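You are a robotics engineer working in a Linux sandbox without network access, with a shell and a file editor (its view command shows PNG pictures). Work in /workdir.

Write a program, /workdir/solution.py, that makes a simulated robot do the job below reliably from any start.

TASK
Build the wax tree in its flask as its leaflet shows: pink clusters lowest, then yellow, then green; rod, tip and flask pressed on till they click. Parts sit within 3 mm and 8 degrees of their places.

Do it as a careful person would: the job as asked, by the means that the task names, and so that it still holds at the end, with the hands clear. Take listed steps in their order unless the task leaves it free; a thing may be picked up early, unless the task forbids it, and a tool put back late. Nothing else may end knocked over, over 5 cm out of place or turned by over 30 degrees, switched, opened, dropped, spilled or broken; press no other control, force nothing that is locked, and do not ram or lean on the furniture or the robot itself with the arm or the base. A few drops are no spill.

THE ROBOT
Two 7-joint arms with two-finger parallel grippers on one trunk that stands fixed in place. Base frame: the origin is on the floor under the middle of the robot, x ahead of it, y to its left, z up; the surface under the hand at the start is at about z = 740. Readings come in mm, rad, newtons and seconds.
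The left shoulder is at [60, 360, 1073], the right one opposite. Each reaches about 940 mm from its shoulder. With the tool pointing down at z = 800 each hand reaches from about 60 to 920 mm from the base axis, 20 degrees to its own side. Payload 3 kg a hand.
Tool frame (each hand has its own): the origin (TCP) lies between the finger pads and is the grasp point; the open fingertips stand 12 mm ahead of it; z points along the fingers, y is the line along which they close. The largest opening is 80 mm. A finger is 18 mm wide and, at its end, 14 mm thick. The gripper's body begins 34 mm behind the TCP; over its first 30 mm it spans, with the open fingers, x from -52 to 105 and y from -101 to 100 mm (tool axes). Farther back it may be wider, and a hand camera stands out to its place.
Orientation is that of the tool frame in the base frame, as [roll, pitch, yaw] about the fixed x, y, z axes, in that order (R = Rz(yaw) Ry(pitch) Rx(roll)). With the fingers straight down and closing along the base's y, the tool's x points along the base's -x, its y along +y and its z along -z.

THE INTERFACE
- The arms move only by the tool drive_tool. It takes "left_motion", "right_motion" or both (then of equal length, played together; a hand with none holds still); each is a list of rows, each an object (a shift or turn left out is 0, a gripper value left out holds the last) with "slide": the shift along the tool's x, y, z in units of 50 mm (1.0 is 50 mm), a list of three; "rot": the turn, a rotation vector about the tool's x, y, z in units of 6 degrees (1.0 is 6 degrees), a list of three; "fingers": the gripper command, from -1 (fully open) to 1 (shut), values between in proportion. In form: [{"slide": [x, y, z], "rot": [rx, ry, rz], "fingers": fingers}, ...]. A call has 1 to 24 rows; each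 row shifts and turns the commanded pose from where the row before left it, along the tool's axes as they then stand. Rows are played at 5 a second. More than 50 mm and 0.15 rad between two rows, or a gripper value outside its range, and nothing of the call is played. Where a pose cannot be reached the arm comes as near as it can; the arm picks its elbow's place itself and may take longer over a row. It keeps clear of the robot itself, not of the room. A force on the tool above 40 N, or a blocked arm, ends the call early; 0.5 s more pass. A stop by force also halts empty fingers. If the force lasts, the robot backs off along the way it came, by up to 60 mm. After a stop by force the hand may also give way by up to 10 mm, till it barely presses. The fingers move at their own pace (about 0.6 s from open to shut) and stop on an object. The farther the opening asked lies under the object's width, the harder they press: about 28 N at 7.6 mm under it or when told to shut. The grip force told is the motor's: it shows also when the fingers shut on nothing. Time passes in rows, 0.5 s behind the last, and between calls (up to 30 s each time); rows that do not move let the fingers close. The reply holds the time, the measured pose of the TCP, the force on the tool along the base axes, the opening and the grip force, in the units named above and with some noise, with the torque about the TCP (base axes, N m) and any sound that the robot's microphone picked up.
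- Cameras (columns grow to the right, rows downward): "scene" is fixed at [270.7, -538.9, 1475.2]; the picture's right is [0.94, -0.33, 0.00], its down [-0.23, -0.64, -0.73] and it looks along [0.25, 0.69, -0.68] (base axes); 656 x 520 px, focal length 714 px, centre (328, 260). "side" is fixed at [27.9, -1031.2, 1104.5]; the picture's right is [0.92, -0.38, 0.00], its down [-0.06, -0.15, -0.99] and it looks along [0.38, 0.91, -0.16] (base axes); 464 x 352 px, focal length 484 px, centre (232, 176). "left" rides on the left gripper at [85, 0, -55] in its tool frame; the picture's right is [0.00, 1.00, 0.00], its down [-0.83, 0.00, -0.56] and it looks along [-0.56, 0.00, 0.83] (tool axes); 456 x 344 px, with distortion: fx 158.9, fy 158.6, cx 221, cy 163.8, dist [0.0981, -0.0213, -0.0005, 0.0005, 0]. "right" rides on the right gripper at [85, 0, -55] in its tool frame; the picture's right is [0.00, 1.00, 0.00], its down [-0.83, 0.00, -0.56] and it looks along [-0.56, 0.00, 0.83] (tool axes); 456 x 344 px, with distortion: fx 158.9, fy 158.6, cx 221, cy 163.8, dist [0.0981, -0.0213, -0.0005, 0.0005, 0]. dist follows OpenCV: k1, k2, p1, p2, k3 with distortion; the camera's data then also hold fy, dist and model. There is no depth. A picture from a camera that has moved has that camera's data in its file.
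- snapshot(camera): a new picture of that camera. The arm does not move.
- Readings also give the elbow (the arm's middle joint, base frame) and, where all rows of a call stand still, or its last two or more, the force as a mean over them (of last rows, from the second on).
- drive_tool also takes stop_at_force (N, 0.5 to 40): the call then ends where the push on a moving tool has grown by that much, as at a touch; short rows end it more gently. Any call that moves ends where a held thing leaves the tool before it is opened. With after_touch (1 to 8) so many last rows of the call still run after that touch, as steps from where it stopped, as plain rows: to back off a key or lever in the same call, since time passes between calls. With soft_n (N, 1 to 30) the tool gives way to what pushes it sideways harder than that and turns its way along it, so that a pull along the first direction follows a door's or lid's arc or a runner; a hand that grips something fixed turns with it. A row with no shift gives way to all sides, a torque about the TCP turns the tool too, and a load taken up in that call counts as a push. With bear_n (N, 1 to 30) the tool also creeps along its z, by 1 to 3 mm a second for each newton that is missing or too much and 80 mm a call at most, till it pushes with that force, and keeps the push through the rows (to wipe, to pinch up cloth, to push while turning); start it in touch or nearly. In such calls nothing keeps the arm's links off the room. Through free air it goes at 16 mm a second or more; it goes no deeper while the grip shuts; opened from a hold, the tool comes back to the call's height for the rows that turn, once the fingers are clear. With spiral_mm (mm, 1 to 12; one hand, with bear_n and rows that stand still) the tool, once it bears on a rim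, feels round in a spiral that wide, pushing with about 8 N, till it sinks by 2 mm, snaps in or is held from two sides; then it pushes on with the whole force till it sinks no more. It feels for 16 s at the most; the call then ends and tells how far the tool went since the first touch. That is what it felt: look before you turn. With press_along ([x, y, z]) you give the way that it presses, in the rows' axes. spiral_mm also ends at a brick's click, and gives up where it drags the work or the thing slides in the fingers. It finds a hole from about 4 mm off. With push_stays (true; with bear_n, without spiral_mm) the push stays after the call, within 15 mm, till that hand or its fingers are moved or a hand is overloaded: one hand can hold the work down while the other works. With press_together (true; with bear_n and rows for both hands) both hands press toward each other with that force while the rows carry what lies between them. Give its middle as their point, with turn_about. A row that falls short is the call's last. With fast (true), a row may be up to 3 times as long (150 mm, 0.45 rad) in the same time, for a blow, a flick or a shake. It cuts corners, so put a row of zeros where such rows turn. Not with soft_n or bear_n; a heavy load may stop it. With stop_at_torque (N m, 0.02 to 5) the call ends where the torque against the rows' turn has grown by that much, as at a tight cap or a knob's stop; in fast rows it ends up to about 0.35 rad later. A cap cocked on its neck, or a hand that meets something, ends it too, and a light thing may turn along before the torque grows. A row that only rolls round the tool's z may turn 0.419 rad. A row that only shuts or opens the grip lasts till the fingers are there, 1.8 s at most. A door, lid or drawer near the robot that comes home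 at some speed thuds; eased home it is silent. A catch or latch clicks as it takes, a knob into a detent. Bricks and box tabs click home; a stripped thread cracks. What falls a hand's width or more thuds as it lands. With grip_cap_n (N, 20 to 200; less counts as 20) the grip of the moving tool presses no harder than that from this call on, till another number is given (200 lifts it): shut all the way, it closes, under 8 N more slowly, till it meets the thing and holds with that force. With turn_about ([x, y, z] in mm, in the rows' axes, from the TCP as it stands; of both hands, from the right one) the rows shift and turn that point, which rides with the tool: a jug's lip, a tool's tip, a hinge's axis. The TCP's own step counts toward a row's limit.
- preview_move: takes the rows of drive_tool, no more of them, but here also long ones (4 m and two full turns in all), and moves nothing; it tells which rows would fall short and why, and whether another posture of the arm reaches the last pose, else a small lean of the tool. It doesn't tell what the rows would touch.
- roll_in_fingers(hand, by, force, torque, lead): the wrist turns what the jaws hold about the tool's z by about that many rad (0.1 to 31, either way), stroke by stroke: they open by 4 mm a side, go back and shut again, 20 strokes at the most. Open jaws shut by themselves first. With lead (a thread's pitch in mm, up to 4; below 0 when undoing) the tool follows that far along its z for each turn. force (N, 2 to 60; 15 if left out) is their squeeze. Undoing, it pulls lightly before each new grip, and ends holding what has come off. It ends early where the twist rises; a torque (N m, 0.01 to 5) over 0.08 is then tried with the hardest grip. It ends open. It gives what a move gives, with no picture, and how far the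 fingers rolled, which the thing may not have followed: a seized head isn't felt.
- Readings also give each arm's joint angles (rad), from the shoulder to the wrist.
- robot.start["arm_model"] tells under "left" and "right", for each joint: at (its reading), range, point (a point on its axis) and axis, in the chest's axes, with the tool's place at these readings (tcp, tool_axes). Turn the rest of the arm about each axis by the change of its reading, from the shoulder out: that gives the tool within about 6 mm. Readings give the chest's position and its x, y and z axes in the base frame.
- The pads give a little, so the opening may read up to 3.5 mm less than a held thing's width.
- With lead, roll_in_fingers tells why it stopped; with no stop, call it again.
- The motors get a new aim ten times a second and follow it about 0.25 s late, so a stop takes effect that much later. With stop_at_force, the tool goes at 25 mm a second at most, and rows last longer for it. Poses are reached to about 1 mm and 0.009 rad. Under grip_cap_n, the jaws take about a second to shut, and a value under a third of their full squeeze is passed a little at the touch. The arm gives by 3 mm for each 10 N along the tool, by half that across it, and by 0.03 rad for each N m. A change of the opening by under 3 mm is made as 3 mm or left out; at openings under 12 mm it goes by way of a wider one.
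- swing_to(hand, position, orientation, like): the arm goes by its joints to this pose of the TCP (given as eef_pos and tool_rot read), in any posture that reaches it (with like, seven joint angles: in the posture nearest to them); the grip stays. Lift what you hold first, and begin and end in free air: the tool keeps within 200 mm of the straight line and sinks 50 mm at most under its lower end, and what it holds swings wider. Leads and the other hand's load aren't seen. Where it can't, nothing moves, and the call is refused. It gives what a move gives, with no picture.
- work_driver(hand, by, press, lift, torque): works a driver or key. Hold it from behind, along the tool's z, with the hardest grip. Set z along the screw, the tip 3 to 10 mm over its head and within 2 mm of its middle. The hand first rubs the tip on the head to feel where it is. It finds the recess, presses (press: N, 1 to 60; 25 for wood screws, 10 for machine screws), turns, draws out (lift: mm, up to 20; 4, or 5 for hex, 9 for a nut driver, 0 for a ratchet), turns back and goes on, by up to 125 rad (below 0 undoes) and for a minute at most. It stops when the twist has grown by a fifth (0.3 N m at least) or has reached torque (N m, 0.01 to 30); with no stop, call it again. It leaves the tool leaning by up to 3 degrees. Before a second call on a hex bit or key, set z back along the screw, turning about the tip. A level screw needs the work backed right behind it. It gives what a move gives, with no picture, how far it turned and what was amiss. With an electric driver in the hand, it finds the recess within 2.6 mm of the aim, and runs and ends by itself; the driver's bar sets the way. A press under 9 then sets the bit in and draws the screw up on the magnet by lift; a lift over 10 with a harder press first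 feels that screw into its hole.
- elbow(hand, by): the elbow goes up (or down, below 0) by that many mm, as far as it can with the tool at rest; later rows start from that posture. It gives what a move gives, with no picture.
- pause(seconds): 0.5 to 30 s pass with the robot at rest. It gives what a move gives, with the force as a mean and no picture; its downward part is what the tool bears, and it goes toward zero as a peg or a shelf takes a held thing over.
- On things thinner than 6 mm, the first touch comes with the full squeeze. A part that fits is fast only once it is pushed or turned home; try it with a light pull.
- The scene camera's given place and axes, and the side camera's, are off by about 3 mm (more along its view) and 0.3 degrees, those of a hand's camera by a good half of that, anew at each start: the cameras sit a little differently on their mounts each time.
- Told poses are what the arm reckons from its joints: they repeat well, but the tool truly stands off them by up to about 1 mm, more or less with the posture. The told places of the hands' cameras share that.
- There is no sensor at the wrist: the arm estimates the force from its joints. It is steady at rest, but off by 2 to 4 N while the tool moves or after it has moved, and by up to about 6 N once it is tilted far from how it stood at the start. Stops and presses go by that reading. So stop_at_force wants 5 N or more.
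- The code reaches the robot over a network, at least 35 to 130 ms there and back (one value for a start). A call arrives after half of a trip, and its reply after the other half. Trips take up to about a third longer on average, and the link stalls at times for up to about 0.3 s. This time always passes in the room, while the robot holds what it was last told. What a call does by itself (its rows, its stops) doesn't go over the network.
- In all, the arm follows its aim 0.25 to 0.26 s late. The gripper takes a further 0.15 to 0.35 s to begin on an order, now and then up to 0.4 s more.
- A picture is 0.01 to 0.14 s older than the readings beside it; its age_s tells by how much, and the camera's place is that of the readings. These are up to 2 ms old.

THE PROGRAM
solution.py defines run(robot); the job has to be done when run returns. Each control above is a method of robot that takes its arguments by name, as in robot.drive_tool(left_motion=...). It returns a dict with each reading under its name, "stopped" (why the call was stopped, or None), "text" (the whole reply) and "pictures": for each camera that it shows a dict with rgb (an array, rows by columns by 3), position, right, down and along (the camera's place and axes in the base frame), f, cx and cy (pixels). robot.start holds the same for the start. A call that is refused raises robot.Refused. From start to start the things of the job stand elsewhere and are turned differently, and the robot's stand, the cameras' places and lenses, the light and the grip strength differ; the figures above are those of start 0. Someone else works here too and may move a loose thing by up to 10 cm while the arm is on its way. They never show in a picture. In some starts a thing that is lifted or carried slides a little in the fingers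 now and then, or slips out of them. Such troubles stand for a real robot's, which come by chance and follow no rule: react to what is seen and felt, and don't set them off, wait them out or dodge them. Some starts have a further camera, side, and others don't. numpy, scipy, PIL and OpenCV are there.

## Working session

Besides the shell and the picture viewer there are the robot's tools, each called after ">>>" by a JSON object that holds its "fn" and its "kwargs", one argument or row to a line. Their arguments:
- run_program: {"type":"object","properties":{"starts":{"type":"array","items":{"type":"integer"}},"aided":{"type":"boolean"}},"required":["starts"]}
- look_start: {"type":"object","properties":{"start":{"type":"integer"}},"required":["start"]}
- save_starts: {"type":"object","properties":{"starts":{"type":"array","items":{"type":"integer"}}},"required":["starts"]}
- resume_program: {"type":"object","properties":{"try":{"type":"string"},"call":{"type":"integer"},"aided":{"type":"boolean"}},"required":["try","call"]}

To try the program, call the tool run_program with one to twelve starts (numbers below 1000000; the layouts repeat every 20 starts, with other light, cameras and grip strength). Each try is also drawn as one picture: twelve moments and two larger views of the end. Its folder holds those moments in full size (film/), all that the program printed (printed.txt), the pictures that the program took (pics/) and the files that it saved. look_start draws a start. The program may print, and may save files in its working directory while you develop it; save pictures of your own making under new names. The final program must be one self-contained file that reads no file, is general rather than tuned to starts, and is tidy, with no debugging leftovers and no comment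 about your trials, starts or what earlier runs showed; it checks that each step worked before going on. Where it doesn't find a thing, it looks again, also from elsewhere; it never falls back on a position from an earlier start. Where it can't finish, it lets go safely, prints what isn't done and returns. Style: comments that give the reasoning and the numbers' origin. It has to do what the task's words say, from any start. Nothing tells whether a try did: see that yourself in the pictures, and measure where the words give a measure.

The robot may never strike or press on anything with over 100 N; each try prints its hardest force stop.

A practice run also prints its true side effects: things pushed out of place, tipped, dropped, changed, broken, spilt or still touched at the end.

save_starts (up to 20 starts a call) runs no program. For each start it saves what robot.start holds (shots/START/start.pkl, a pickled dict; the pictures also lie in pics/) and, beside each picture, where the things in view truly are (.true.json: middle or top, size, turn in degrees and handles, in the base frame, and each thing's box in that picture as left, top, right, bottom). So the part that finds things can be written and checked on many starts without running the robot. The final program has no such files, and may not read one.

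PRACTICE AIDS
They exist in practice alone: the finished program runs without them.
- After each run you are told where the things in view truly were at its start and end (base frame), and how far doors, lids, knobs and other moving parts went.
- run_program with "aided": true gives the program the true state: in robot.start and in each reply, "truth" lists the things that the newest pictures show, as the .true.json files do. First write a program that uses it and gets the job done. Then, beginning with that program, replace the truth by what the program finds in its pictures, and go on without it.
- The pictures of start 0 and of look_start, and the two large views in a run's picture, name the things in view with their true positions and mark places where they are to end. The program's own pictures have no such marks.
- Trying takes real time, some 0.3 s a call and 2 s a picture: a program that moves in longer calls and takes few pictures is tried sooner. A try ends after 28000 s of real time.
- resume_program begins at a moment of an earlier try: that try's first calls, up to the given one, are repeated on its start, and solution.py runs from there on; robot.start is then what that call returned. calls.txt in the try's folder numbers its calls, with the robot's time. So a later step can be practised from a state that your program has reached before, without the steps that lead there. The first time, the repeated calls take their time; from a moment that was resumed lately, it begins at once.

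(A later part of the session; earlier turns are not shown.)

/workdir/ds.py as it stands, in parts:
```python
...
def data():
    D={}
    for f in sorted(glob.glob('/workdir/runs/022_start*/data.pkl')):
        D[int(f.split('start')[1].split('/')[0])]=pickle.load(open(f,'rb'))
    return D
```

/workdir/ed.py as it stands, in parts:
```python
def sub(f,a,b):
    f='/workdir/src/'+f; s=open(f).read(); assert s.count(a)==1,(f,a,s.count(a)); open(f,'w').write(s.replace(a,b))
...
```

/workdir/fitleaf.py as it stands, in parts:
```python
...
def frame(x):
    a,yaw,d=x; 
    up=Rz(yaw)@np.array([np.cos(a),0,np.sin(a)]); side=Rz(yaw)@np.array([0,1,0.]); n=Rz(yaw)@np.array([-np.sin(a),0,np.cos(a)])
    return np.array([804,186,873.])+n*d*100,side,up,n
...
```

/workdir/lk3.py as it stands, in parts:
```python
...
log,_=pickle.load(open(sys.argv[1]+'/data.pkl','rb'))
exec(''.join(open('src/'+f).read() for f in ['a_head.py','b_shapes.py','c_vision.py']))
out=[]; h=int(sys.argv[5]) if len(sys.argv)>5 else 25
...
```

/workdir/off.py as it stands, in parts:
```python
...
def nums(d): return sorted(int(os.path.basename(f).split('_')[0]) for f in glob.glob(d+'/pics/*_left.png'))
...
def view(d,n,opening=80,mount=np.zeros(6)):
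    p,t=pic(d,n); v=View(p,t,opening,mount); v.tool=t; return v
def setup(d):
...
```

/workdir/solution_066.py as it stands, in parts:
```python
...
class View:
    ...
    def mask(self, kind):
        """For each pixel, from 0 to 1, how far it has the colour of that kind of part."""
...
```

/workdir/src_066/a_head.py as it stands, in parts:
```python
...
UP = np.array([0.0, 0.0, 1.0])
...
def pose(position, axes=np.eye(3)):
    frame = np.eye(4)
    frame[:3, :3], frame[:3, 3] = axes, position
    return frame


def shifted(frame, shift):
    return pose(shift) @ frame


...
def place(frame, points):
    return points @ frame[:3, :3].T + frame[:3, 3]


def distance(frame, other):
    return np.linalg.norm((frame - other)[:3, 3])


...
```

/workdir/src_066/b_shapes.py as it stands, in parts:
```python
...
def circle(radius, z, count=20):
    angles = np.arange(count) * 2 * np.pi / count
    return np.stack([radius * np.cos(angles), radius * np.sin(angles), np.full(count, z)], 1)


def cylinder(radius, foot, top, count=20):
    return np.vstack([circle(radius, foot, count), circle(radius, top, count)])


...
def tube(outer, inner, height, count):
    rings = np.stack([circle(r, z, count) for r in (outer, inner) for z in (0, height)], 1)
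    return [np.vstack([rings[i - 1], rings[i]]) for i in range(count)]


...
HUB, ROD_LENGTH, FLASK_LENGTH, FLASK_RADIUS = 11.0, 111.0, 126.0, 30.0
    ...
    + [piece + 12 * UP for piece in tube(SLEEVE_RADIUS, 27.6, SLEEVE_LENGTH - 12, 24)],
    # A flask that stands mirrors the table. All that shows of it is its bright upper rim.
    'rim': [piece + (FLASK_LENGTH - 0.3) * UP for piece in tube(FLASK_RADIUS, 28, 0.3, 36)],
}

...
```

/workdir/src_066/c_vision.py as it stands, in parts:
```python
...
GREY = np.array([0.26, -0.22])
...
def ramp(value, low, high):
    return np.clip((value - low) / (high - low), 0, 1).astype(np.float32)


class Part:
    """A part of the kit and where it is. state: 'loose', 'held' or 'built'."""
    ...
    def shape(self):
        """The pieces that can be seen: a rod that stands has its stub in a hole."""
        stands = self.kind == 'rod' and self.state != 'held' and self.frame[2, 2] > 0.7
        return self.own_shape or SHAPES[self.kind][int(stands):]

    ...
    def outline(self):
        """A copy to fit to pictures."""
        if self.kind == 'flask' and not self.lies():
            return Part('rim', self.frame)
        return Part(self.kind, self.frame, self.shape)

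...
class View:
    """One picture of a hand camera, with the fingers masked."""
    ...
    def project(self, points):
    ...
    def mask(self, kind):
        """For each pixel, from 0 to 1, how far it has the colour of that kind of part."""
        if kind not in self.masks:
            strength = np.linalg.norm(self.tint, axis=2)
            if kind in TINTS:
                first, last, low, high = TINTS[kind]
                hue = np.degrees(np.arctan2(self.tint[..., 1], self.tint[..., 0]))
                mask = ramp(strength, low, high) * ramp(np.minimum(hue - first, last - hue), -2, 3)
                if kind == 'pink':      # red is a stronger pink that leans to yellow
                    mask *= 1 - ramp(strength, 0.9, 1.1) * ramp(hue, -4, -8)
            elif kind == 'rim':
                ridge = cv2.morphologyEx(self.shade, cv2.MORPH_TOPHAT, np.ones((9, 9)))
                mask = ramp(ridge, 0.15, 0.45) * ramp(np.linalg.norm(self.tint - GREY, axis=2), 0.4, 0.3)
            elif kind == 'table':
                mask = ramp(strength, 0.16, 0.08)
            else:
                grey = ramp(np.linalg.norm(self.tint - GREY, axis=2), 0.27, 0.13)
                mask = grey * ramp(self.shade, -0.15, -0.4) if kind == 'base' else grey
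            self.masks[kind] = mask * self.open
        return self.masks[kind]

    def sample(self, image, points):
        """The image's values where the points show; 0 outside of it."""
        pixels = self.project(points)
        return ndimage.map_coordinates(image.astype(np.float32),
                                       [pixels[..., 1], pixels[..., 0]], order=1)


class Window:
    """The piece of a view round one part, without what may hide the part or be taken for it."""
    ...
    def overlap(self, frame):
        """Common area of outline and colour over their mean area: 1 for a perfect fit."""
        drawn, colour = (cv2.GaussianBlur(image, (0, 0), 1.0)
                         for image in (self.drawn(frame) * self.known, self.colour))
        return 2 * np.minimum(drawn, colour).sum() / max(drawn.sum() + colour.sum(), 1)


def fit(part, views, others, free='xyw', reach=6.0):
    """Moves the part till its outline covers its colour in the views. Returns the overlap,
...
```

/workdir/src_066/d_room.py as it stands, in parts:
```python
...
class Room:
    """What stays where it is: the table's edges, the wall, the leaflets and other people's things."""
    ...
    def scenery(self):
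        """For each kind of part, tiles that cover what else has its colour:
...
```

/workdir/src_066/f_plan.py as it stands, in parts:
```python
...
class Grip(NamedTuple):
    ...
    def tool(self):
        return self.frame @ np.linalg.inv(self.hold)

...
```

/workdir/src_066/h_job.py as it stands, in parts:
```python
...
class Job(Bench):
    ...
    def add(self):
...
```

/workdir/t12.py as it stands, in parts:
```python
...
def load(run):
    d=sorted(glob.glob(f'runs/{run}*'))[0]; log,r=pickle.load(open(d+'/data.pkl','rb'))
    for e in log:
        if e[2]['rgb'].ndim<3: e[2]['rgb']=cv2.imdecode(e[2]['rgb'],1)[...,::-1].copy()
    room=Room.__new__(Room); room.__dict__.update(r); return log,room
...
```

View /workdir/v/a.png

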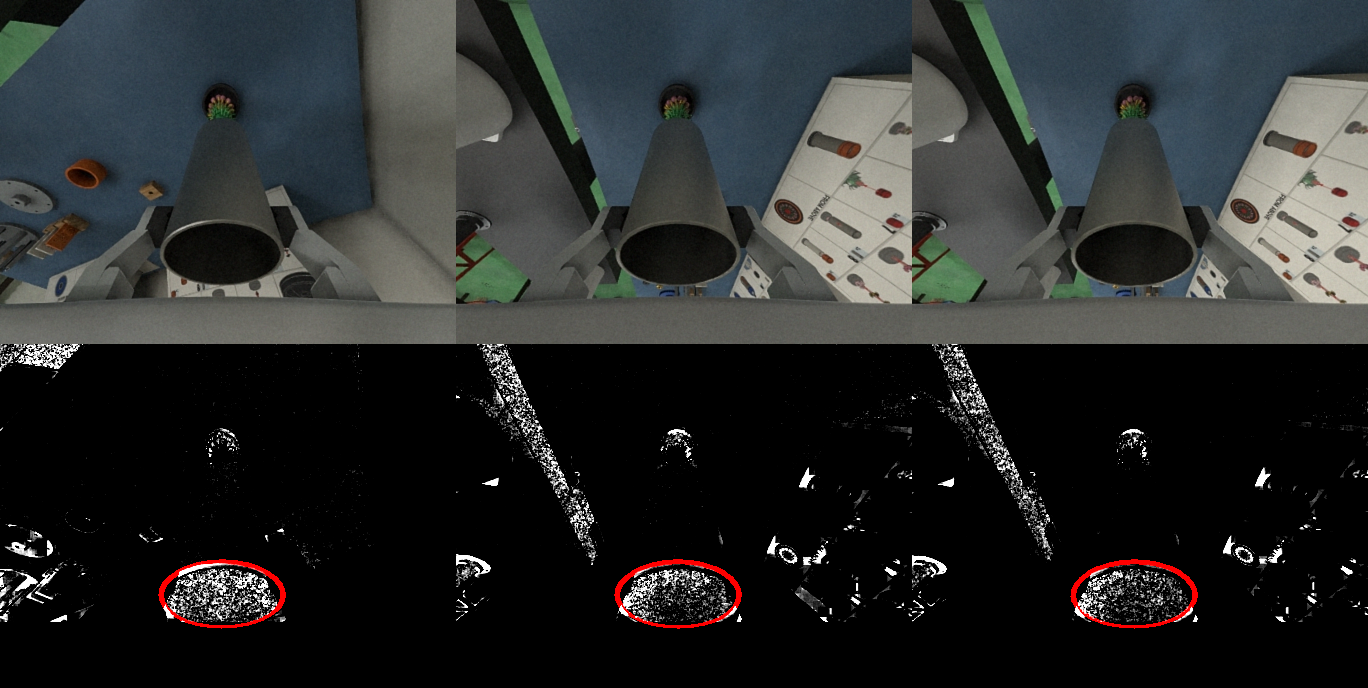

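```bash
cd /workdir; ls runs/*/data.pkl | wc -l; ls runs/*/data.pkl | sed 's/_start.*//' | sort | uniq -c | tr '\n' ' '; sed -n 1,138p src/z_dev.py; nproc
```

```text
93
     10 runs/022       1 runs/024       1 runs/025       1 runs/026       1 runs/027       1 runs/028       1 runs/030       1 runs/031       1 runs/034       1 runs/035       1 runs/037       2 runs/043       8 runs/044      12 runs/045       2 runs/046       2 runs/047      12 runs/048       1 runs/049       1 runs/050       1 runs/051       2 runs/052      12 runs/053       1 runs/056       1 runs/058       1 runs/059      12 runs/060       1 runs/061       1 runs/062       1 runs/064 

# ======== dev instrumentation
import pickle, time, traceback
np.set_printoptions(precision=1, suppress=True, linewidth=200)
KIND = {'bead': 'pink', 'disc': 'yellow', 'earring': 'green', 'sprue base': 'base', 'sprue rod': 'rod', 'wax tip': 'tip', 'casting': 'flask', 'flask sleeve': 'sleeve'}
G = dict(truth=[], n=0, t=0, log=[], maxtries=None)
def P(*a): print('[%d %.0fs]' % (G['n'], G['t']), *a)
def true_of(part, frame=None):
    m = Part(part.kind, part.frame if frame is None else frame).middle()
    c = [t for t in G['truth'] if any(t['name'].startswith(n) and k == part.kind for n, k in KIND.items())]
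    if not c: return ''
    t = min(c, key=lambda t: np.linalg.norm(m - t['centre']))
    f = part.frame if frame is None else frame
    lying = part.kind == 'flask' and abs(f[2, 2]) < .5
    dz = m[2] - t['centre'][2] if lying else f[2, 3] - t['foot_top_z'][0]
    dy = np.degrees(wrap(yaw_of(f) - deg(t['yaw']), np.pi)) if part.kind in CLUSTERS else 0
    return 'err %.1f %.1f %.1f yaw %.1f tilt %s' % (*(m - t['centre'])[:2], dz, dy, t['tilt'])
class Spy:
    def __init__(self, robot): self._r = robot; self.start = robot.start; self.Refused = robot.Refused
    def __getattr__(self, name):
        def call(**k):
            G['n'] += 1
            r = getattr(self._r, name)(**k)
            if r.get('truth'): G['truth'] = r['truth']
            if 'time' in r: G['t'] = r['time']
            if k.get('spiral_mm'): print('spiral at', G['n'], r['left_eef_pos'], str(r['stopped'])[29:70])
            if r.get('stopped'): P('STOP', name, str(r['stopped']).split(';')[0].replace('the force on the tool ', '')[11:100], r.get('left_eef_pos'), r.get('left_ft_force'), r.get('left_joint angles') if 'blocked' in r['stopped'] else '')
            for line in r['text'].splitlines():
                if line.startswith('heard'): P(line)
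            return r
        return call
_look = Bench.look
def look(self, arm):
    v = _look(self, arm)
    for p, hold in arm.load.items():
        c = [t for t in G['truth'] if any(t['name'].startswith(n) and k == p.kind for n, k in KIND.items())]
        if c:
            m = Part(p.kind, p.frame, SHAPES[p.kind]).middle(); t = min(c, key=lambda t: np.linalg.norm(m - t['centre']))
            P('  INHAND', p.kind, (t['centre'] - m) @ arm.tool[:3, :3], 'tilt', t['tilt'], arm.opening, arm.squeeze)
    G['log'].append((G['n'], arm.side, {**v.picture, 'rgb': cv2.imencode('.jpg', v.picture['rgb'][..., ::-1], [cv2.IMWRITE_JPEG_QUALITY, 99, cv2.IMWRITE_JPEG_SAMPLING_FACTOR, cv2.IMWRITE_JPEG_SAMPLING_FACTOR_444])[1]}, arm.tool.copy(), arm.opening, arm.mount.copy(), [(p.kind, p.frame.copy(), p.state) for p in self.parts], G['truth'])); return v
Bench.look = look
_fit = fit
def fit(part, views, others, free='xyw', reach=6.0):
    G['ov'] = _fit(part, views, others, free, reach); G['fr'] = part.frame; return G['ov']
_measure = Bench.measure
def measure(self, part, views, free, reach=6.0, others=None):
    try: return _measure(self, part, views, free, reach, others)
    finally:
        ov = G['ov'] or -1
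        if not G.get('quiet') or ov < .6:
            P('  meas', part.kind, part.state, free, 'ov %.2f' % ov, 'd', (G['fr'] - part.frame)[:3, 3], 'rot', np.degrees(turn_of(G['fr'][:3, :3] @ part.frame[:3, :3].T)), true_of(part, G['fr']))
Bench.measure = measure
_inspect = Bench.inspect
def inspect(self, view):
    G['quiet'] = True
    try: _inspect(self, view)
    finally: G['quiet'] = False
Bench.inspect = inspect
_pick = Bench.take
def pick(self, arm, part, grip):
    P('PICK', arm.side, part.kind, part.middle(), 'cost %.0f w %.1f' % (grip.cost, grip.width), 'z', grip.tool()[:3, 2].round(2).tolist())
    r = _pick(self, arm, part, grip); P('  holds', arm.opening, arm.squeeze, r); return r
Bench.take = pick
_rel = Bench.release
def release(self, arm, state):
    part, = arm.load; P('RELEASE', part.kind, state, 'tcp', arm.tool[:3, 3], 'grip', arm.opening, arm.squeeze); _rel(self, arm, state)
Bench.release = release
_survey = Bench.survey
def survey(self):
    _survey(self); P('SURVEY', len(self.parts), 'missing', [k for k in KIT if len(self.of(k)) < KIT[k]], 'left', self.room.left, 'ceil', self.ceiling(self.left), self.ceiling(self.right))
Bench.survey = survey
_rt = Job.read_turns
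def read_turns(self):
    r = _rt(self); foot = self.built('rod').frame[:2, 3]
    T = sorted((t for t in G['truth'] if 'cluster' in t['name'] and np.linalg.norm(np.array(t['centre'][:2]) - foot) < 6), key=lambda t: t['centre'][2])
    d = self.deviations(); e = [wrap(yaw_of(p.frame) - deg(t['yaw']), np.pi) for p, t in zip(self.stack(), T)]
    P('TURNS', r, np.degrees(d - d[0]).round(), 'err', np.degrees(e).round(), 'match', G.get('m')); return r
Job.read_turns = read_turns
_mt = match_turns
def match_turns(part, view, others, play):
    m, w, s = _mt(part, view, others, play)
    if part.frame[2, 3] >= max(o.frame[2, 3] for o in others if o.kind in CLUSTERS):
        i = m.argmax(); far = np.abs(wrap(np.arange(180) - i, 180)) > 8; G['m'] = '%.2f far %.2f without %.2f shift %s' % (m.max(), m[far].max(), w, s[:2])
    return m, w, s
_tw = Job.twist
def twist(self, level, angle):
    P('TWIST', level, np.degrees(angle).round()); n = G['n']; _tw(self, level, angle)
    if G['n'] == n: print('no room to twist')
Job.twist = twist
_cl = Bench.check_load
def check_load(self, view, slack=3.0):
    part, = self.left.load; z = part.frame[2, 3]; _cl(self, view, slack)
    if abs(part.frame[2, 3] - z) > .5: print('slid', part.kind, round(z - part.frame[2, 3]), 'at', G['n'])
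Bench.check_load = check_load
_ph = Arm.push_home
def push_home(self):
    n = G['n']; r = _ph(self); P('PUSH', r, 'calls', G['n'] - n, self.tool[:3, 3]); return r
Arm.push_home = push_home
_se = Bench.swap_ends
def swap_ends(self, s, views):
    ov = [fit(Part('sleeve', f), views, self.besides(s), free_axes(s), 3) or 0 for f in (s.frame, s.frame @ pose(34 * UP, turn([np.pi, 0, 0])))]
    print('ends', G['n'], s.frame[:3, 2], '%.3f %.3f' % tuple(ov)); return _se(self, s, views)
Bench.swap_ends = swap_ends
_sl = Arm.slide
def slide(self, target, pace=20.0, **o):
    d = (target - self.tool)[:3, 3]; r = _sl(self, target, pace, **o)
    P('   slide', int('stop_at_force' in o), pace, d.round(1).tolist(), (target - self.tool)[:3, 3].round(1).tolist(), '%.1f' % (60 * angle_between(target, self.tool))); return r
Arm.slide = slide
def verdict():
    j = G['job']; b = j.of('base')
    if not b or not G['log'][-1][7]: return
    lv = {}
    for e in G['log']:
        base = [t for t in e[7] if t['name'] == 'sprue base']
        for t in e[7]:
            if base and np.linalg.norm(np.subtract(t['centre'], base[0]['centre'])[:2]) < 8 and t['centre'][2] < 880:
                key = round((t['centre'][2] - 765.5) / 11) if 'cluster' in t['name'] else t['name'].split()[-1]
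                lv[key] = (t, np.linalg.norm(np.subtract(t['centre'], base[0]['centre'])[:2]))
    if 0 in lv: print('yaws', [round(wrap(lv[k][0]['yaw'] - lv[0][0]['yaw'] - 90 * k, 180)) for k in range(8) if k in lv], 'tilts', [lv[k][0]['tilt'] for k in range(8) if k in lv])
    print(' '.join('%s z%.0f t%s d%.0f' % (k, lv[k][0]['foot_top_z'][0], lv[k][0]['tilt'], lv[k][1]) for k in ('rod', 'tip', 'flask', 'sleeve') if k in lv))
_run = run
_init = Job.__init__
def init(self, robot): _init(self, robot); G['job'] = self
Job.__init__ = init
def run(robot):
    if 'arm_model' not in robot.start: robot.start.update({k: v for k, v in START.items() if k not in robot.start})
    import io, contextlib
    t0 = time.process_time(); buf = io.StringIO()
    with contextlib.redirect_stdout(buf):
        try: _run(Spy(robot)); verdict()
        except Exception: print(traceback.format_exc())
    open('log.txt', 'w').write(buf.getvalue())
    lines = buf.getvalue().splitlines()
    print('\n'.join(l[:130] for l in (lines[-40:] if G.get('all') else [l for l in lines if not l.startswith("[")][-G.get("tail", 14):])))
    P('cpu %.0f' % (time.process_time() - t0))
    room = G['job'].room
    pickle.dump((G['log'], room and room.__dict__), open('data.pkl', 'wb'))
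2
```

```bash
cd /workdir; ls shots | wc -l; cat > t35.py <<'E'
from off import *
rows={}
for d in sorted(glob.glob('runs/0[4-6]*_start*')):
    s=d.split('start')[1]
    if s in rows: continue
    try:
        n=[n for n in nums(d) if n>0][0]; v=view(d,n)
    except Exception as e: continue
    t=cv2.erode((cv2.GaussianBlur(v.mask('table'),(0,0),2)>.6).astype(np.uint8),np.ones((9,9)))>0
    if t.sum()<3000: continue
    rgb=v.picture['rgb'].astype(np.float32); r=rgb-cv2.GaussianBlur(rgb,(0,0),3)
    sh=v.shade-cv2.GaussianBlur(v.shade,(0,0),3); ti=v.tint-cv2.GaussianBlur(v.tint,(0,0),3)
    rows[s]=(np.median(rgb[t],0),r[t].std(0).mean(),sh[t].std(),ti[t].std(0),d)
for s,r in sorted(rows.items(),key=lambda x:x[1][2]): print(s,r[0],'%.1f %.3f'%r[1:3],r[3].round(3),r[4][5:8])
E
python3 t35.py | awk 'NR%4==0 || NR>62'
```

```text
23
211 [ 83. 105. 127.] 1.2 0.012 [0.008 0.006] 045
77 [ 65.  87. 106.] 1.1 0.013 [0.009 0.007] 044
341 [ 72.  89. 105.] 1.2 0.014 [0.009 0.007] 053
351 [59. 80. 97.] 1.2 0.015 [0.012 0.009] 053
1003 [ 68.  86. 104.] 1.3 0.016 [0.011 0.009] 054
353 [ 68.  91. 115.] 1.5 0.016 [0.013 0.009] 053
1011 [60. 78. 95.] 1.5 0.018 [0.014 0.011] 066
346 [ 59.  79. 102.] 1.5 0.019 [0.014 0.01 ] 053
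337 [54. 75. 94.] 1.4 0.019 [0.015 0.011] 048
1008 [ 77.  91. 102.] 1.6 0.020 [0.012 0.01 ] 054
1012 [63. 79. 90.] 1.8 0.022 [0.015 0.012] 066
1019 [ 65.  85. 106.] 2.0 0.023 [0.018 0.013] 066
219 [ 73.  92. 111.] 2.2 0.023 [0.017 0.013] 045
1013 [58. 75. 91.] 1.9 0.024 [0.019 0.015] 066
1002 [53. 72. 94.] 2.0 0.027 [0.021 0.015] 054
356 [63. 77. 91.] 2.4 0.029 [0.021 0.017] 053
344 [68. 83. 98.] 2.6 0.029 [0.022 0.018] 053
205 [ 69.  90. 110.] 2.7 0.029 [0.022 0.017] 045
202 [47. 61. 75.] 2.1 0.033 [0.026 0.02 ] 045
1018 [48. 64. 77.] 2.4 0.035 [0.028 0.021] 066
```

```bash
cd /workdir && cat > t36.py <<'E'
import pickle,glob,numpy as np
out=[]
for f in sorted(glob.glob('runs/0[4-6]*/data.pkl')):
    try: log,room=pickle.load(open(f,'rb'))
    except Exception as e: print(f,e); continue
    for e in log:
        t=[t for t in e[7] if t['name']=='casting flask']; p=[p for p in e[6] if p[0]=='flask']
        if t and p and min(t[0]['tilt'],180-t[0]['tilt'])<25 and abs(p[0][1][2,2])>.9 and np.linalg.norm(np.array(t[0]['centre'])-e[2]['position'])<330:
            out.append((f.split('/')[1],e,t[0],p[0],room))
pickle.dump(out,open('/tmp/flasks.pkl','wb'))
import collections; print(collections.Counter(o[3][2] for o in out)); print(out[0][2])
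E
python3 t36.py; cat > t37.py <<'E'
from off import *
import pickle
D=pickle.load(open('/tmp/flasks.pkl','rb')); out=[]
for state,h in (('held',80),('loose',55),('built',55)):
    seen=set(); k=0
    for run,e,t,p,room in D[::-1]:
        if p[2]!=state or run in seen: continue
        seen.add(run)
        if len(seen)%3: continue
        pic={**e[2],'rgb':cv2.imdecode(e[2]['rgb'],1)[...,::-1]}; v=View(pic,e[3],e[4],e[5]); c=v.project(np.array(t['centre'])+63*UP).astype(int)
        if h<c[0]<455-h and h<c[1]<343-h and k<16:
            out.append(cv2.resize(pic['rgb'][c[1]-h:c[1]+h,c[0]-h:c[0]+h,::-1],(150,150),interpolation=cv2.INTER_CUBIC)); k+=1
    while len(out)%8: out.append(out[0]*0)
cv2.imwrite('v/a.png',np.vstack([np.hstack(out[i:i+8]) for i in range(0,len(out),8)]))
E
python3 t37.py
```

```text
Counter({'built': 428, 'loose': 149, 'held': 77})
{'name': 'casting flask', 'centre': [411.0, 225.0, 803.0], 'size': [60.0, 60.0, 126.0], 'yaw': 90.0, 'tilt': 0, 'foot_top_z': [740.0, 866.0]}
```

View /workdir/v/a.png

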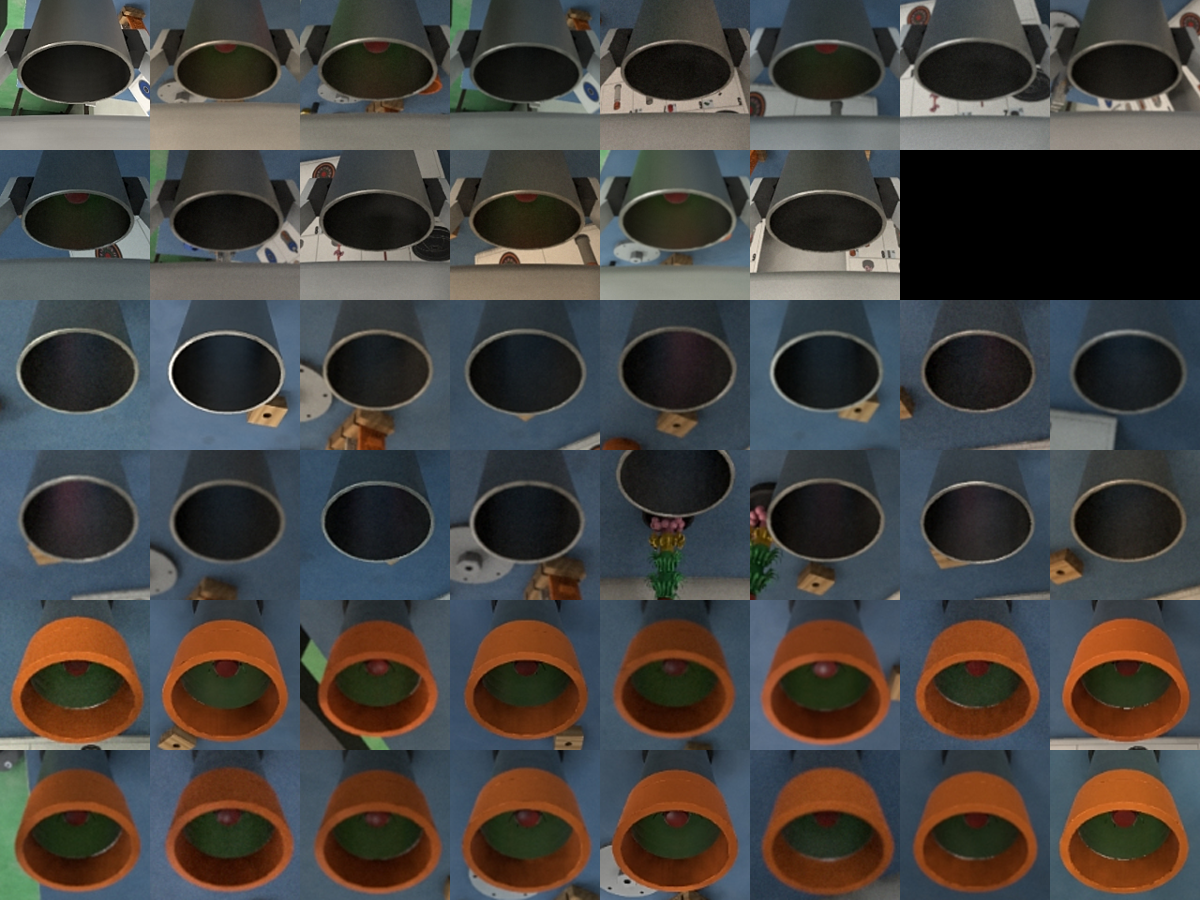

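```bash
cd /workdir && cat > t38.py <<'E'
from off import *
v=view('runs/066_start1018',888); rgb=v.picture['rgb'].astype(np.float32); r=rgb-cv2.GaussianBlur(rgb,(0,0),4)
for name,s in (('mouth',np.s_[242:268,195:250]),('table',np.s_[10:70,230:330]),('palm',np.s_[318:340,50:400])):
    x=r[s]; print(name,rgb[s].mean((0,1)).round(),x.std((0,1)).round(2),'lum',x.mean(2).std().round(2),'corr',np.corrcoef(x[:,1:].mean(2).ravel(),x[:,:-1].mean(2).ravel())[0,1].round(2),'chroma',(x[...,0]-x[...,1]).std().round(2),np.corrcoef((x[...,0]-x[...,1])[:,1:].ravel(),(x[...,0]-x[...,1])[:,:-1].ravel())[0,1].round(2))
E
python3 t38.py
cat >> off.py <<'E'
def degrade(rgb,level=1,rng=np.random.default_rng(0),gain=None):
    """darker and grainier than any camera seen so far"""
    if not level: return rgb
    x=rgb.astype(np.float32)*(gain or .7)
    lum=cv2.GaussianBlur(rng.normal(size=x.shape[:2]).astype(np.float32),(0,0),.5); ch=cv2.GaussianBlur(rng.normal(size=x.shape).astype(np.float32),(0,0),1.0)
    return np.clip(x+level*(2.8*lum[...,None]/lum.std()+1.2*ch/ch.std()),0,255).round().astype(np.uint8)
def logged(e,room=None,level=0):
    pic={**e[2],'rgb':degrade(cv2.imdecode(e[2]['rgb'],1)[...,::-1],level)}; v=View(pic,e[3],e[4],e[5]); v.tool=e[3]
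    if room: r=Room.__new__(Room); r.__dict__=room; v.scenery=r.scenery() if 'leaflet' in room else {}
    parts=[]
    for k,f,s in e[6]: parts.append(Part(k,f.copy())); parts[-1].state=s
    return v,parts
E
cat > t39.py <<'E'
from off import *
import pickle
D=[d for d in pickle.load(open('/tmp/flasks.pkl','rb')) if d[3][2]=='held']
R=[]
for run,e,t,p,room in D:
    v,parts=logged(e,room); f=pose([*p[1][:2,3],t['foot_top_z'][1]-126],p[1][:3,:3])
    sh=cv2.GaussianBlur(v.shade,(0,0),1)
    def s(pts):
        pts=place(f,pts); return v.sample(sh,pts)[v.sample(v.open,pts)>.99]
    R.append([np.percentile(s(np.vstack([circle(r,126,40) for r in (5,12,18,23)])),[50,95]),np.percentile(s(circle(29,126,90)),[20,50]),np.percentile(s(np.vstack([circle(31,z,90) for z in (100,105)])),[30,50])])
R=np.array(R).reshape(len(R),-1); print(np.percentile(R,[0,5,50,95,100],axis=0).round(2))
E
python3 t39.py
```

```text
mouth [18. 18. 15.] [2.32 2.35 2.28] lum 2.15 corr 0.4 chroma 1.48 0.4
table [50. 66. 79.] [2.34 2.37 2.38] lum 2.19 corr 0.42 chroma 1.52 0.39
palm [93. 93. 87.] [2.35 2.39 2.39] lum 2.22 corr 0.43 chroma 1.5 0.39
[[-1.32 -1.12 -1.11 -0.66 -1.4  -0.99]
 [-1.28 -1.09 -0.84 -0.31 -1.33 -0.68]
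 [-1.04 -0.85 -0.14  0.08 -1.15 -0.34]
 [-0.73 -0.63  0.11  0.26 -0.8  -0.22]
 [-0.68 -0.61  0.18  0.3  -0.75 -0.18]]
```

```bash
cd /workdir && cat > p_tmp.py <<'E'
from ed import *
sub('b_shapes.py',"""    # A flask that stands mirrors the table. All that shows of it is its bright upper rim.
    'rim': [piece + (FLASK_LENGTH - 0.3) * UP for piece in tube(FLASK_RADIUS, 28, 0.3, 36)],
""","""    # A flask that stands mirrors the table. All that shows of it is its bright upper rim or,
    # in the shade of the palm, its dark mouth.
    'rim': [piece + (FLASK_LENGTH - 0.3) * UP for piece in tube(FLASK_RADIUS, 28, 0.3, 36)],
    'mouth': [cylinder(28, FLASK_LENGTH - 0.3, FLASK_LENGTH, 36)],
""")
sub('c_vision.py',"""            return Part('rim', self.frame)
""","""            return Part('mouth' if self.state == 'held' else 'rim', self.frame)
""")
sub('c_vision.py',"""                ridge = cv2.morphologyEx(self.shade, cv2.MORPH_TOPHAT, np.ones((9, 9)))
                mask = ramp(ridge, 0.15, 0.45) * ramp(np.linalg.norm(self.tint - GREY, axis=2), 0.4, 0.3)
""","""                # What is much darker than the table is levelled, or its grain would count as ridges.
                ridge = cv2.morphologyEx(np.maximum(self.shade, -0.5), cv2.MORPH_TOPHAT, np.ones((9, 9)))
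                mask = ramp(ridge, 0.15, 0.45) * ramp(np.linalg.norm(self.tint - GREY, axis=2), 0.4, 0.3)
            elif kind == 'mouth':
                mask = ramp(self.shade, -0.35, -0.65)
""")
E
python3 p_tmp.py && ./mk.sh && cat > t40.py <<'E'
from off import *
import pickle
D=[d for d in pickle.load(open('/tmp/flasks.pkl','rb')) if d[3][2]=='held']
def chk(kind,frame,v,others):
    part=Part(kind,frame); w=Window(v,part,others,20)
    drop=max(np.arange(0,36,1.0),key=lambda d:w.overlap(shifted(frame,-d*UP)))
    s=Part(kind,shifted(frame,-drop*UP*(drop>=2))); f=s.frame; ov=fit(s,[v],others,'xy',4) or 0
    return drop,ov,distance(s.frame,f),w.seen,((s.frame-f)[:3,3]@v.tool[:3,:3])[0]
for level in (0,1):
  for kind in ('rim','mouth'):
    R=[]
    for run,e,t,p,room in D:
        v,parts=logged(e,room,level); others=[q for q in parts if q.kind!='flask']
        r=chk(kind,p[1],v,others); true=p[1][2,3]+63-t['centre'][2]
        R.append([r[0]-true,true,*r[1:]])
        if kind=='mouth' and (r[2]>2.4 or abs(true)>2 or r[1]<.6): print(run,e[0],np.round(R[-1],2),t['tilt'])
    print(level,kind); print(np.percentile(R,[0,5,50,95,100],axis=0).round(2))
d='runs/066_start1018'; m=setup(d)
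for n in (803,888,972):
    v=view(d,n,58,m); print(chk('mouth',pose(v.tool[:3,3]-110*UP),v,[]))
E
python3 t40.py
```

```text
0 rim
[[-0.9  -0.7   0.38  0.11  0.45 -2.68]
 [-0.5  -0.5   0.44  0.24  0.47 -1.68]
 [ 0.1  -0.1   0.59  0.64  0.55 -0.45]
 [ 0.5   0.5   0.74  1.79  0.65  0.33]
 [ 0.7   0.9   0.81  2.69  0.69  0.51]]
044_start43 751 [ 0.2  -0.2   1.    3.77  0.89 -3.67] 180
044_start43 757 [ 0.1  -0.1   0.99  3.64  0.88 -3.48] 180
045_start211 974 [ 0.5  -0.5   0.98  2.6   0.92 -2.55] 0
046_start211 1617 [-0.2   0.2   0.98  2.59  0.91 -2.54] 0
048_start323 690 [ 0.09 -0.09  0.99  2.53  0.94 -2.5 ] 180
060_start43 815 [ 0.1  -0.1   1.    2.98  0.92 -2.96] 179
060_start43 818 [-0.    0.    0.99  2.71  0.91 -2.66] 180
0 mouth
[[-0.9  -0.7   0.97  0.55  0.82 -3.67]
 [-0.5  -0.5   0.98  0.73  0.85 -2.57]
 [ 0.1  -0.1   0.99  1.46  0.92 -1.4 ]
 [ 0.5   0.5   1.    2.62  0.95 -0.6 ]
 [ 0.7   0.9   1.    3.77  0.96 -0.45]]
1 rim
[[-0.9  -0.7   0.42  0.07  0.45 -2.47]
 [-0.5  -0.5   0.48  0.22  0.47 -1.72]
 [ 0.1  -0.1   0.63  0.63  0.55 -0.43]
 [ 0.5   0.5   0.76  1.77  0.65  0.36]
 [ 0.7   0.9   0.79  2.5   0.69  0.53]]
044_start43 751 [ 0.2  -0.2   0.99  3.76  0.89 -3.66] 180
044_start43 757 [ 0.1  -0.1   0.98  3.58  0.88 -3.42] 180
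045_start211 974 [ 0.5  -0.5   0.98  2.61  0.92 -2.56] 0
046_start211 1617 [-0.2   0.2   0.98  2.59  0.91 -2.54] 0
048_start323 690 [ 0.09 -0.09  0.99  2.53  0.94 -2.49] 180
060_start43 815 [ 0.1  -0.1   0.99  2.93  0.92 -2.9 ] 179
060_start43 818 [-0.    0.    0.98  2.68  0.91 -2.63] 180
1 mouth
[[-0.9  -0.7   0.96  0.58  0.82 -3.66]
 [-0.5  -0.5   0.97  0.77  0.85 -2.57]
 [ 0.1  -0.1   0.99  1.45  0.92 -1.41]
 [ 0.5   0.5   1.    2.62  0.95 -0.61]
 [ 0.7   0.9   1.    3.76  0.96 -0.46]]
(np.float64(0.0), 0.9949389100074768, np.float64(2.6461686894656484), np.float64(0.9001175514054655), np.float64(-2.645837671756795))
(np.float64(0.0), 0.9913762211799623, np.float64(3.0005370079188105), np.float64(0.899073445259458), np.float64(-2.9999820353835656))
(np.float64(0.0), 0.9914770126342772, np.float64(3.2938018846255592), np.float64(0.8991211613975832), np.float64(-3.2924209650179295))
```

```bash
cd /workdir && cat > t41.py <<'E'
from off import *
import pickle
D=[d for d in pickle.load(open('/tmp/flasks.pkl','rb')) if d[3][2]=='held']
for r in (28,27.6,27.3):
    R=[]
    for run,e,t,p,room in D[::2]:
        v,parts=logged(e,room,0); s=Part('mouth',p[1],[cylinder(r,125.7,126,36)]); fit(s,[v],[],'xy',4); a=(s.frame-p[1])[:3,3]@v.tool[:3,:3]
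        fit(s,[v],[],'xyz',4); R.append([*a[:2],*((s.frame-p[1])[:3,3]@v.tool[:3,:3]),((t['centre']-place(p[1],63*UP))@v.tool[:3,:3])[0]])
    R=np.array(R); print(r,R.mean(0).round(2),R.std(0).round(2),np.corrcoef(R[:,0],R[:,5])[0,1])
E
python3 t41.py
cat > t42.py <<'E'
# margins of check_load for all kinds
from off import *
import pickle,collections
if not os.path.exists('/tmp/held.pkl'):
    out=[]
    for f in sorted(glob.glob('runs/04[5-8]*/data.pkl')+glob.glob('runs/053*/data.pkl')+glob.glob('runs/060*/data.pkl')):
        log,room=pickle.load(open(f,'rb'))
        for e in log:
            h=[p for p in e[6] if p[2]=='held']; b=[p for p in e[6] if p[0]=='base' and p[2]=='built']
            if h and b and e[1]=='left' and np.linalg.norm((h[0][1]-b[0][1])[:2,3])<6: out.append((f.split('/')[1],e,room))
    pickle.dump(out,open('/tmp/held.pkl','wb'))
D=pickle.load(open('/tmp/held.pkl','rb')); level=int(sys.argv[1]); R=collections.defaultdict(list)
for run,e,room in D:
    v,parts=logged(e,room,level); part,=[p for p in parts if p.state=='held']; others=[p for p in parts if p is not part]
    o=part.outline(); w=Window(v,o,others,20)
    if Window(v,o,others,0).seen<.35: continue
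    drop=max(np.arange(0,36,1.0),key=lambda d:w.overlap(shifted(part.frame,-d*UP)))
    o.frame=f=shifted(part.frame,-drop*UP*(drop>=2)); ov=fit(o,[v],others,'xy',4) or 0
    low=part.frame[2,3]<860
    R[part.kind,low].append([drop,ov,distance(o.frame,f)])
    if ov<.56 or distance(o.frame,f)>(4 if low else 2.5) or drop>=2: print(run,e[0],part.kind,low,np.round(R[part.kind,low][-1],2))
for k,r in sorted(R.items()): print(k,len(r),'ov',np.percentile(np.array(r)[:,1],[0,5,50]).round(2),'d',np.percentile(np.array(r)[:,2],[50,95,100]).round(2))
E
export OMP_NUM_THREADS=1; (python3 t42.py 0 > /tmp/o0; ) ; python3 t42.py 1 > /tmp/o1; wc -l /tmp/o0 /tmp/o1; tail -50 /tmp/o0; tail -14 /tmp/o1
```

```text
28 [-1.5   0.12 -1.99  0.11  0.31 -0.11] [0.58 0.39 0.59 0.38 0.38 0.55] 0.19700588106284173
27.6 [-1.17  0.11 -0.76  0.11 -0.27 -0.11] [0.57 0.38 0.58 0.38 0.37 0.55] 0.19668762522889785
27.3 [-0.92  0.09  0.16  0.11 -0.7  -0.11] [0.55 0.37 0.58 0.38 0.36 0.55] 0.19503826304511507
  25 /tmp/o0
  30 /tmp/o1
  55 total
045_start204 128 rod False [12.    0.97  0.75]
045_start211 79 rod False [25.    0.98  0.39]
045_start211 139 rod False [3.   0.98 1.21]
045_start211 974 flask False [0.   0.98 2.6 ]
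045_start213 600 green True [2.   0.86 0.79]
045_start218 144 pink False [0.   0.93 2.77]
046_start211 1617 flask False [0.   0.98 2.59]
048_start323 690 flask False [0.   0.99 2.53]
048_start326 594 green True [0.   0.85 6.08]
048_start329 115 rod False [2.   0.97 0.63]
053_start344 115 rod False [3.   0.98 1.51]
060_start29 532 green False [2.   0.83 1.92]
060_start29 667 green False [2.   0.85 1.38]
060_start43 815 flask False [0.   1.   2.98]
('flask', np.False_) 49 ov [0.98 0.98 0.99] d [1.44 2.57 2.98]
('flask', np.True_) 16 ov [0.97 0.97 0.98] d [1.5  2.42 2.71]
('green', np.False_) 203 ov [0.81 0.86 0.9 ] d [0.63 1.54 2.22]
('green', np.True_) 204 ov [0.74 0.8  0.87] d [0.68 1.59 6.08]
('pink', np.False_) 102 ov [0.88 0.9  0.93] d [0.65 1.55 2.77]
('pink', np.True_) 102 ov [0.84 0.87 0.91] d [0.56 1.33 2.74]
('rod', np.False_) 53 ov [0.95 0.96 0.98] d [0.71 1.63 1.87]
('sleeve', np.False_) 56 ov [0.92 0.94 0.96] d [0.81 1.36 1.82]
('tip', np.False_) 50 ov [0.91 0.94 0.98] d [1.   2.07 2.39]
('yellow', np.False_) 102 ov [0.86 0.88 0.93] d [0.57 1.47 2.24]
('yellow', np.True_) 100 ov [0.79 0.83 0.92] d [0.54 1.22 1.79]
060_start29 667 green False [2.   0.84 1.41]
060_start43 649 tip False [0.   0.96 2.54]
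060_start43 815 flask False [0.   0.99 2.99]
('flask', np.False_) 49 ov [0.98 0.98 0.99] d [1.45 2.57 2.99]
('flask', np.True_) 16 ov [0.96 0.96 0.97] d [1.5  2.41 2.69]
('green', np.False_) 203 ov [0.8  0.85 0.9 ] d [0.65 1.59 2.26]
('green', np.True_) 204 ov [0.71 0.79 0.87] d [0.7  1.52 5.89]
('pink', np.False_) 102 ov [0.87 0.89 0.93] d [0.65 1.58 2.77]
('pink', np.True_) 102 ov [0.82 0.86 0.9 ] d [0.58 1.28 2.71]
('rod', np.False_) 53 ov [0.95 0.96 0.97] d [0.82 1.68 1.85]
('sleeve', np.False_) 56 ov [0.88 0.91 0.94] d [0.8  1.4  1.82]
('tip', np.False_) 50 ov [0.88 0.92 0.98] d [1.04 2.14 2.75]
('yellow', np.False_) 102 ov [0.84 0.87 0.92] d [0.55 1.44 2.3 ]
('yellow', np.True_) 100 ov [0.78 0.82 0.91] d [0.55 1.17 1.82]
```

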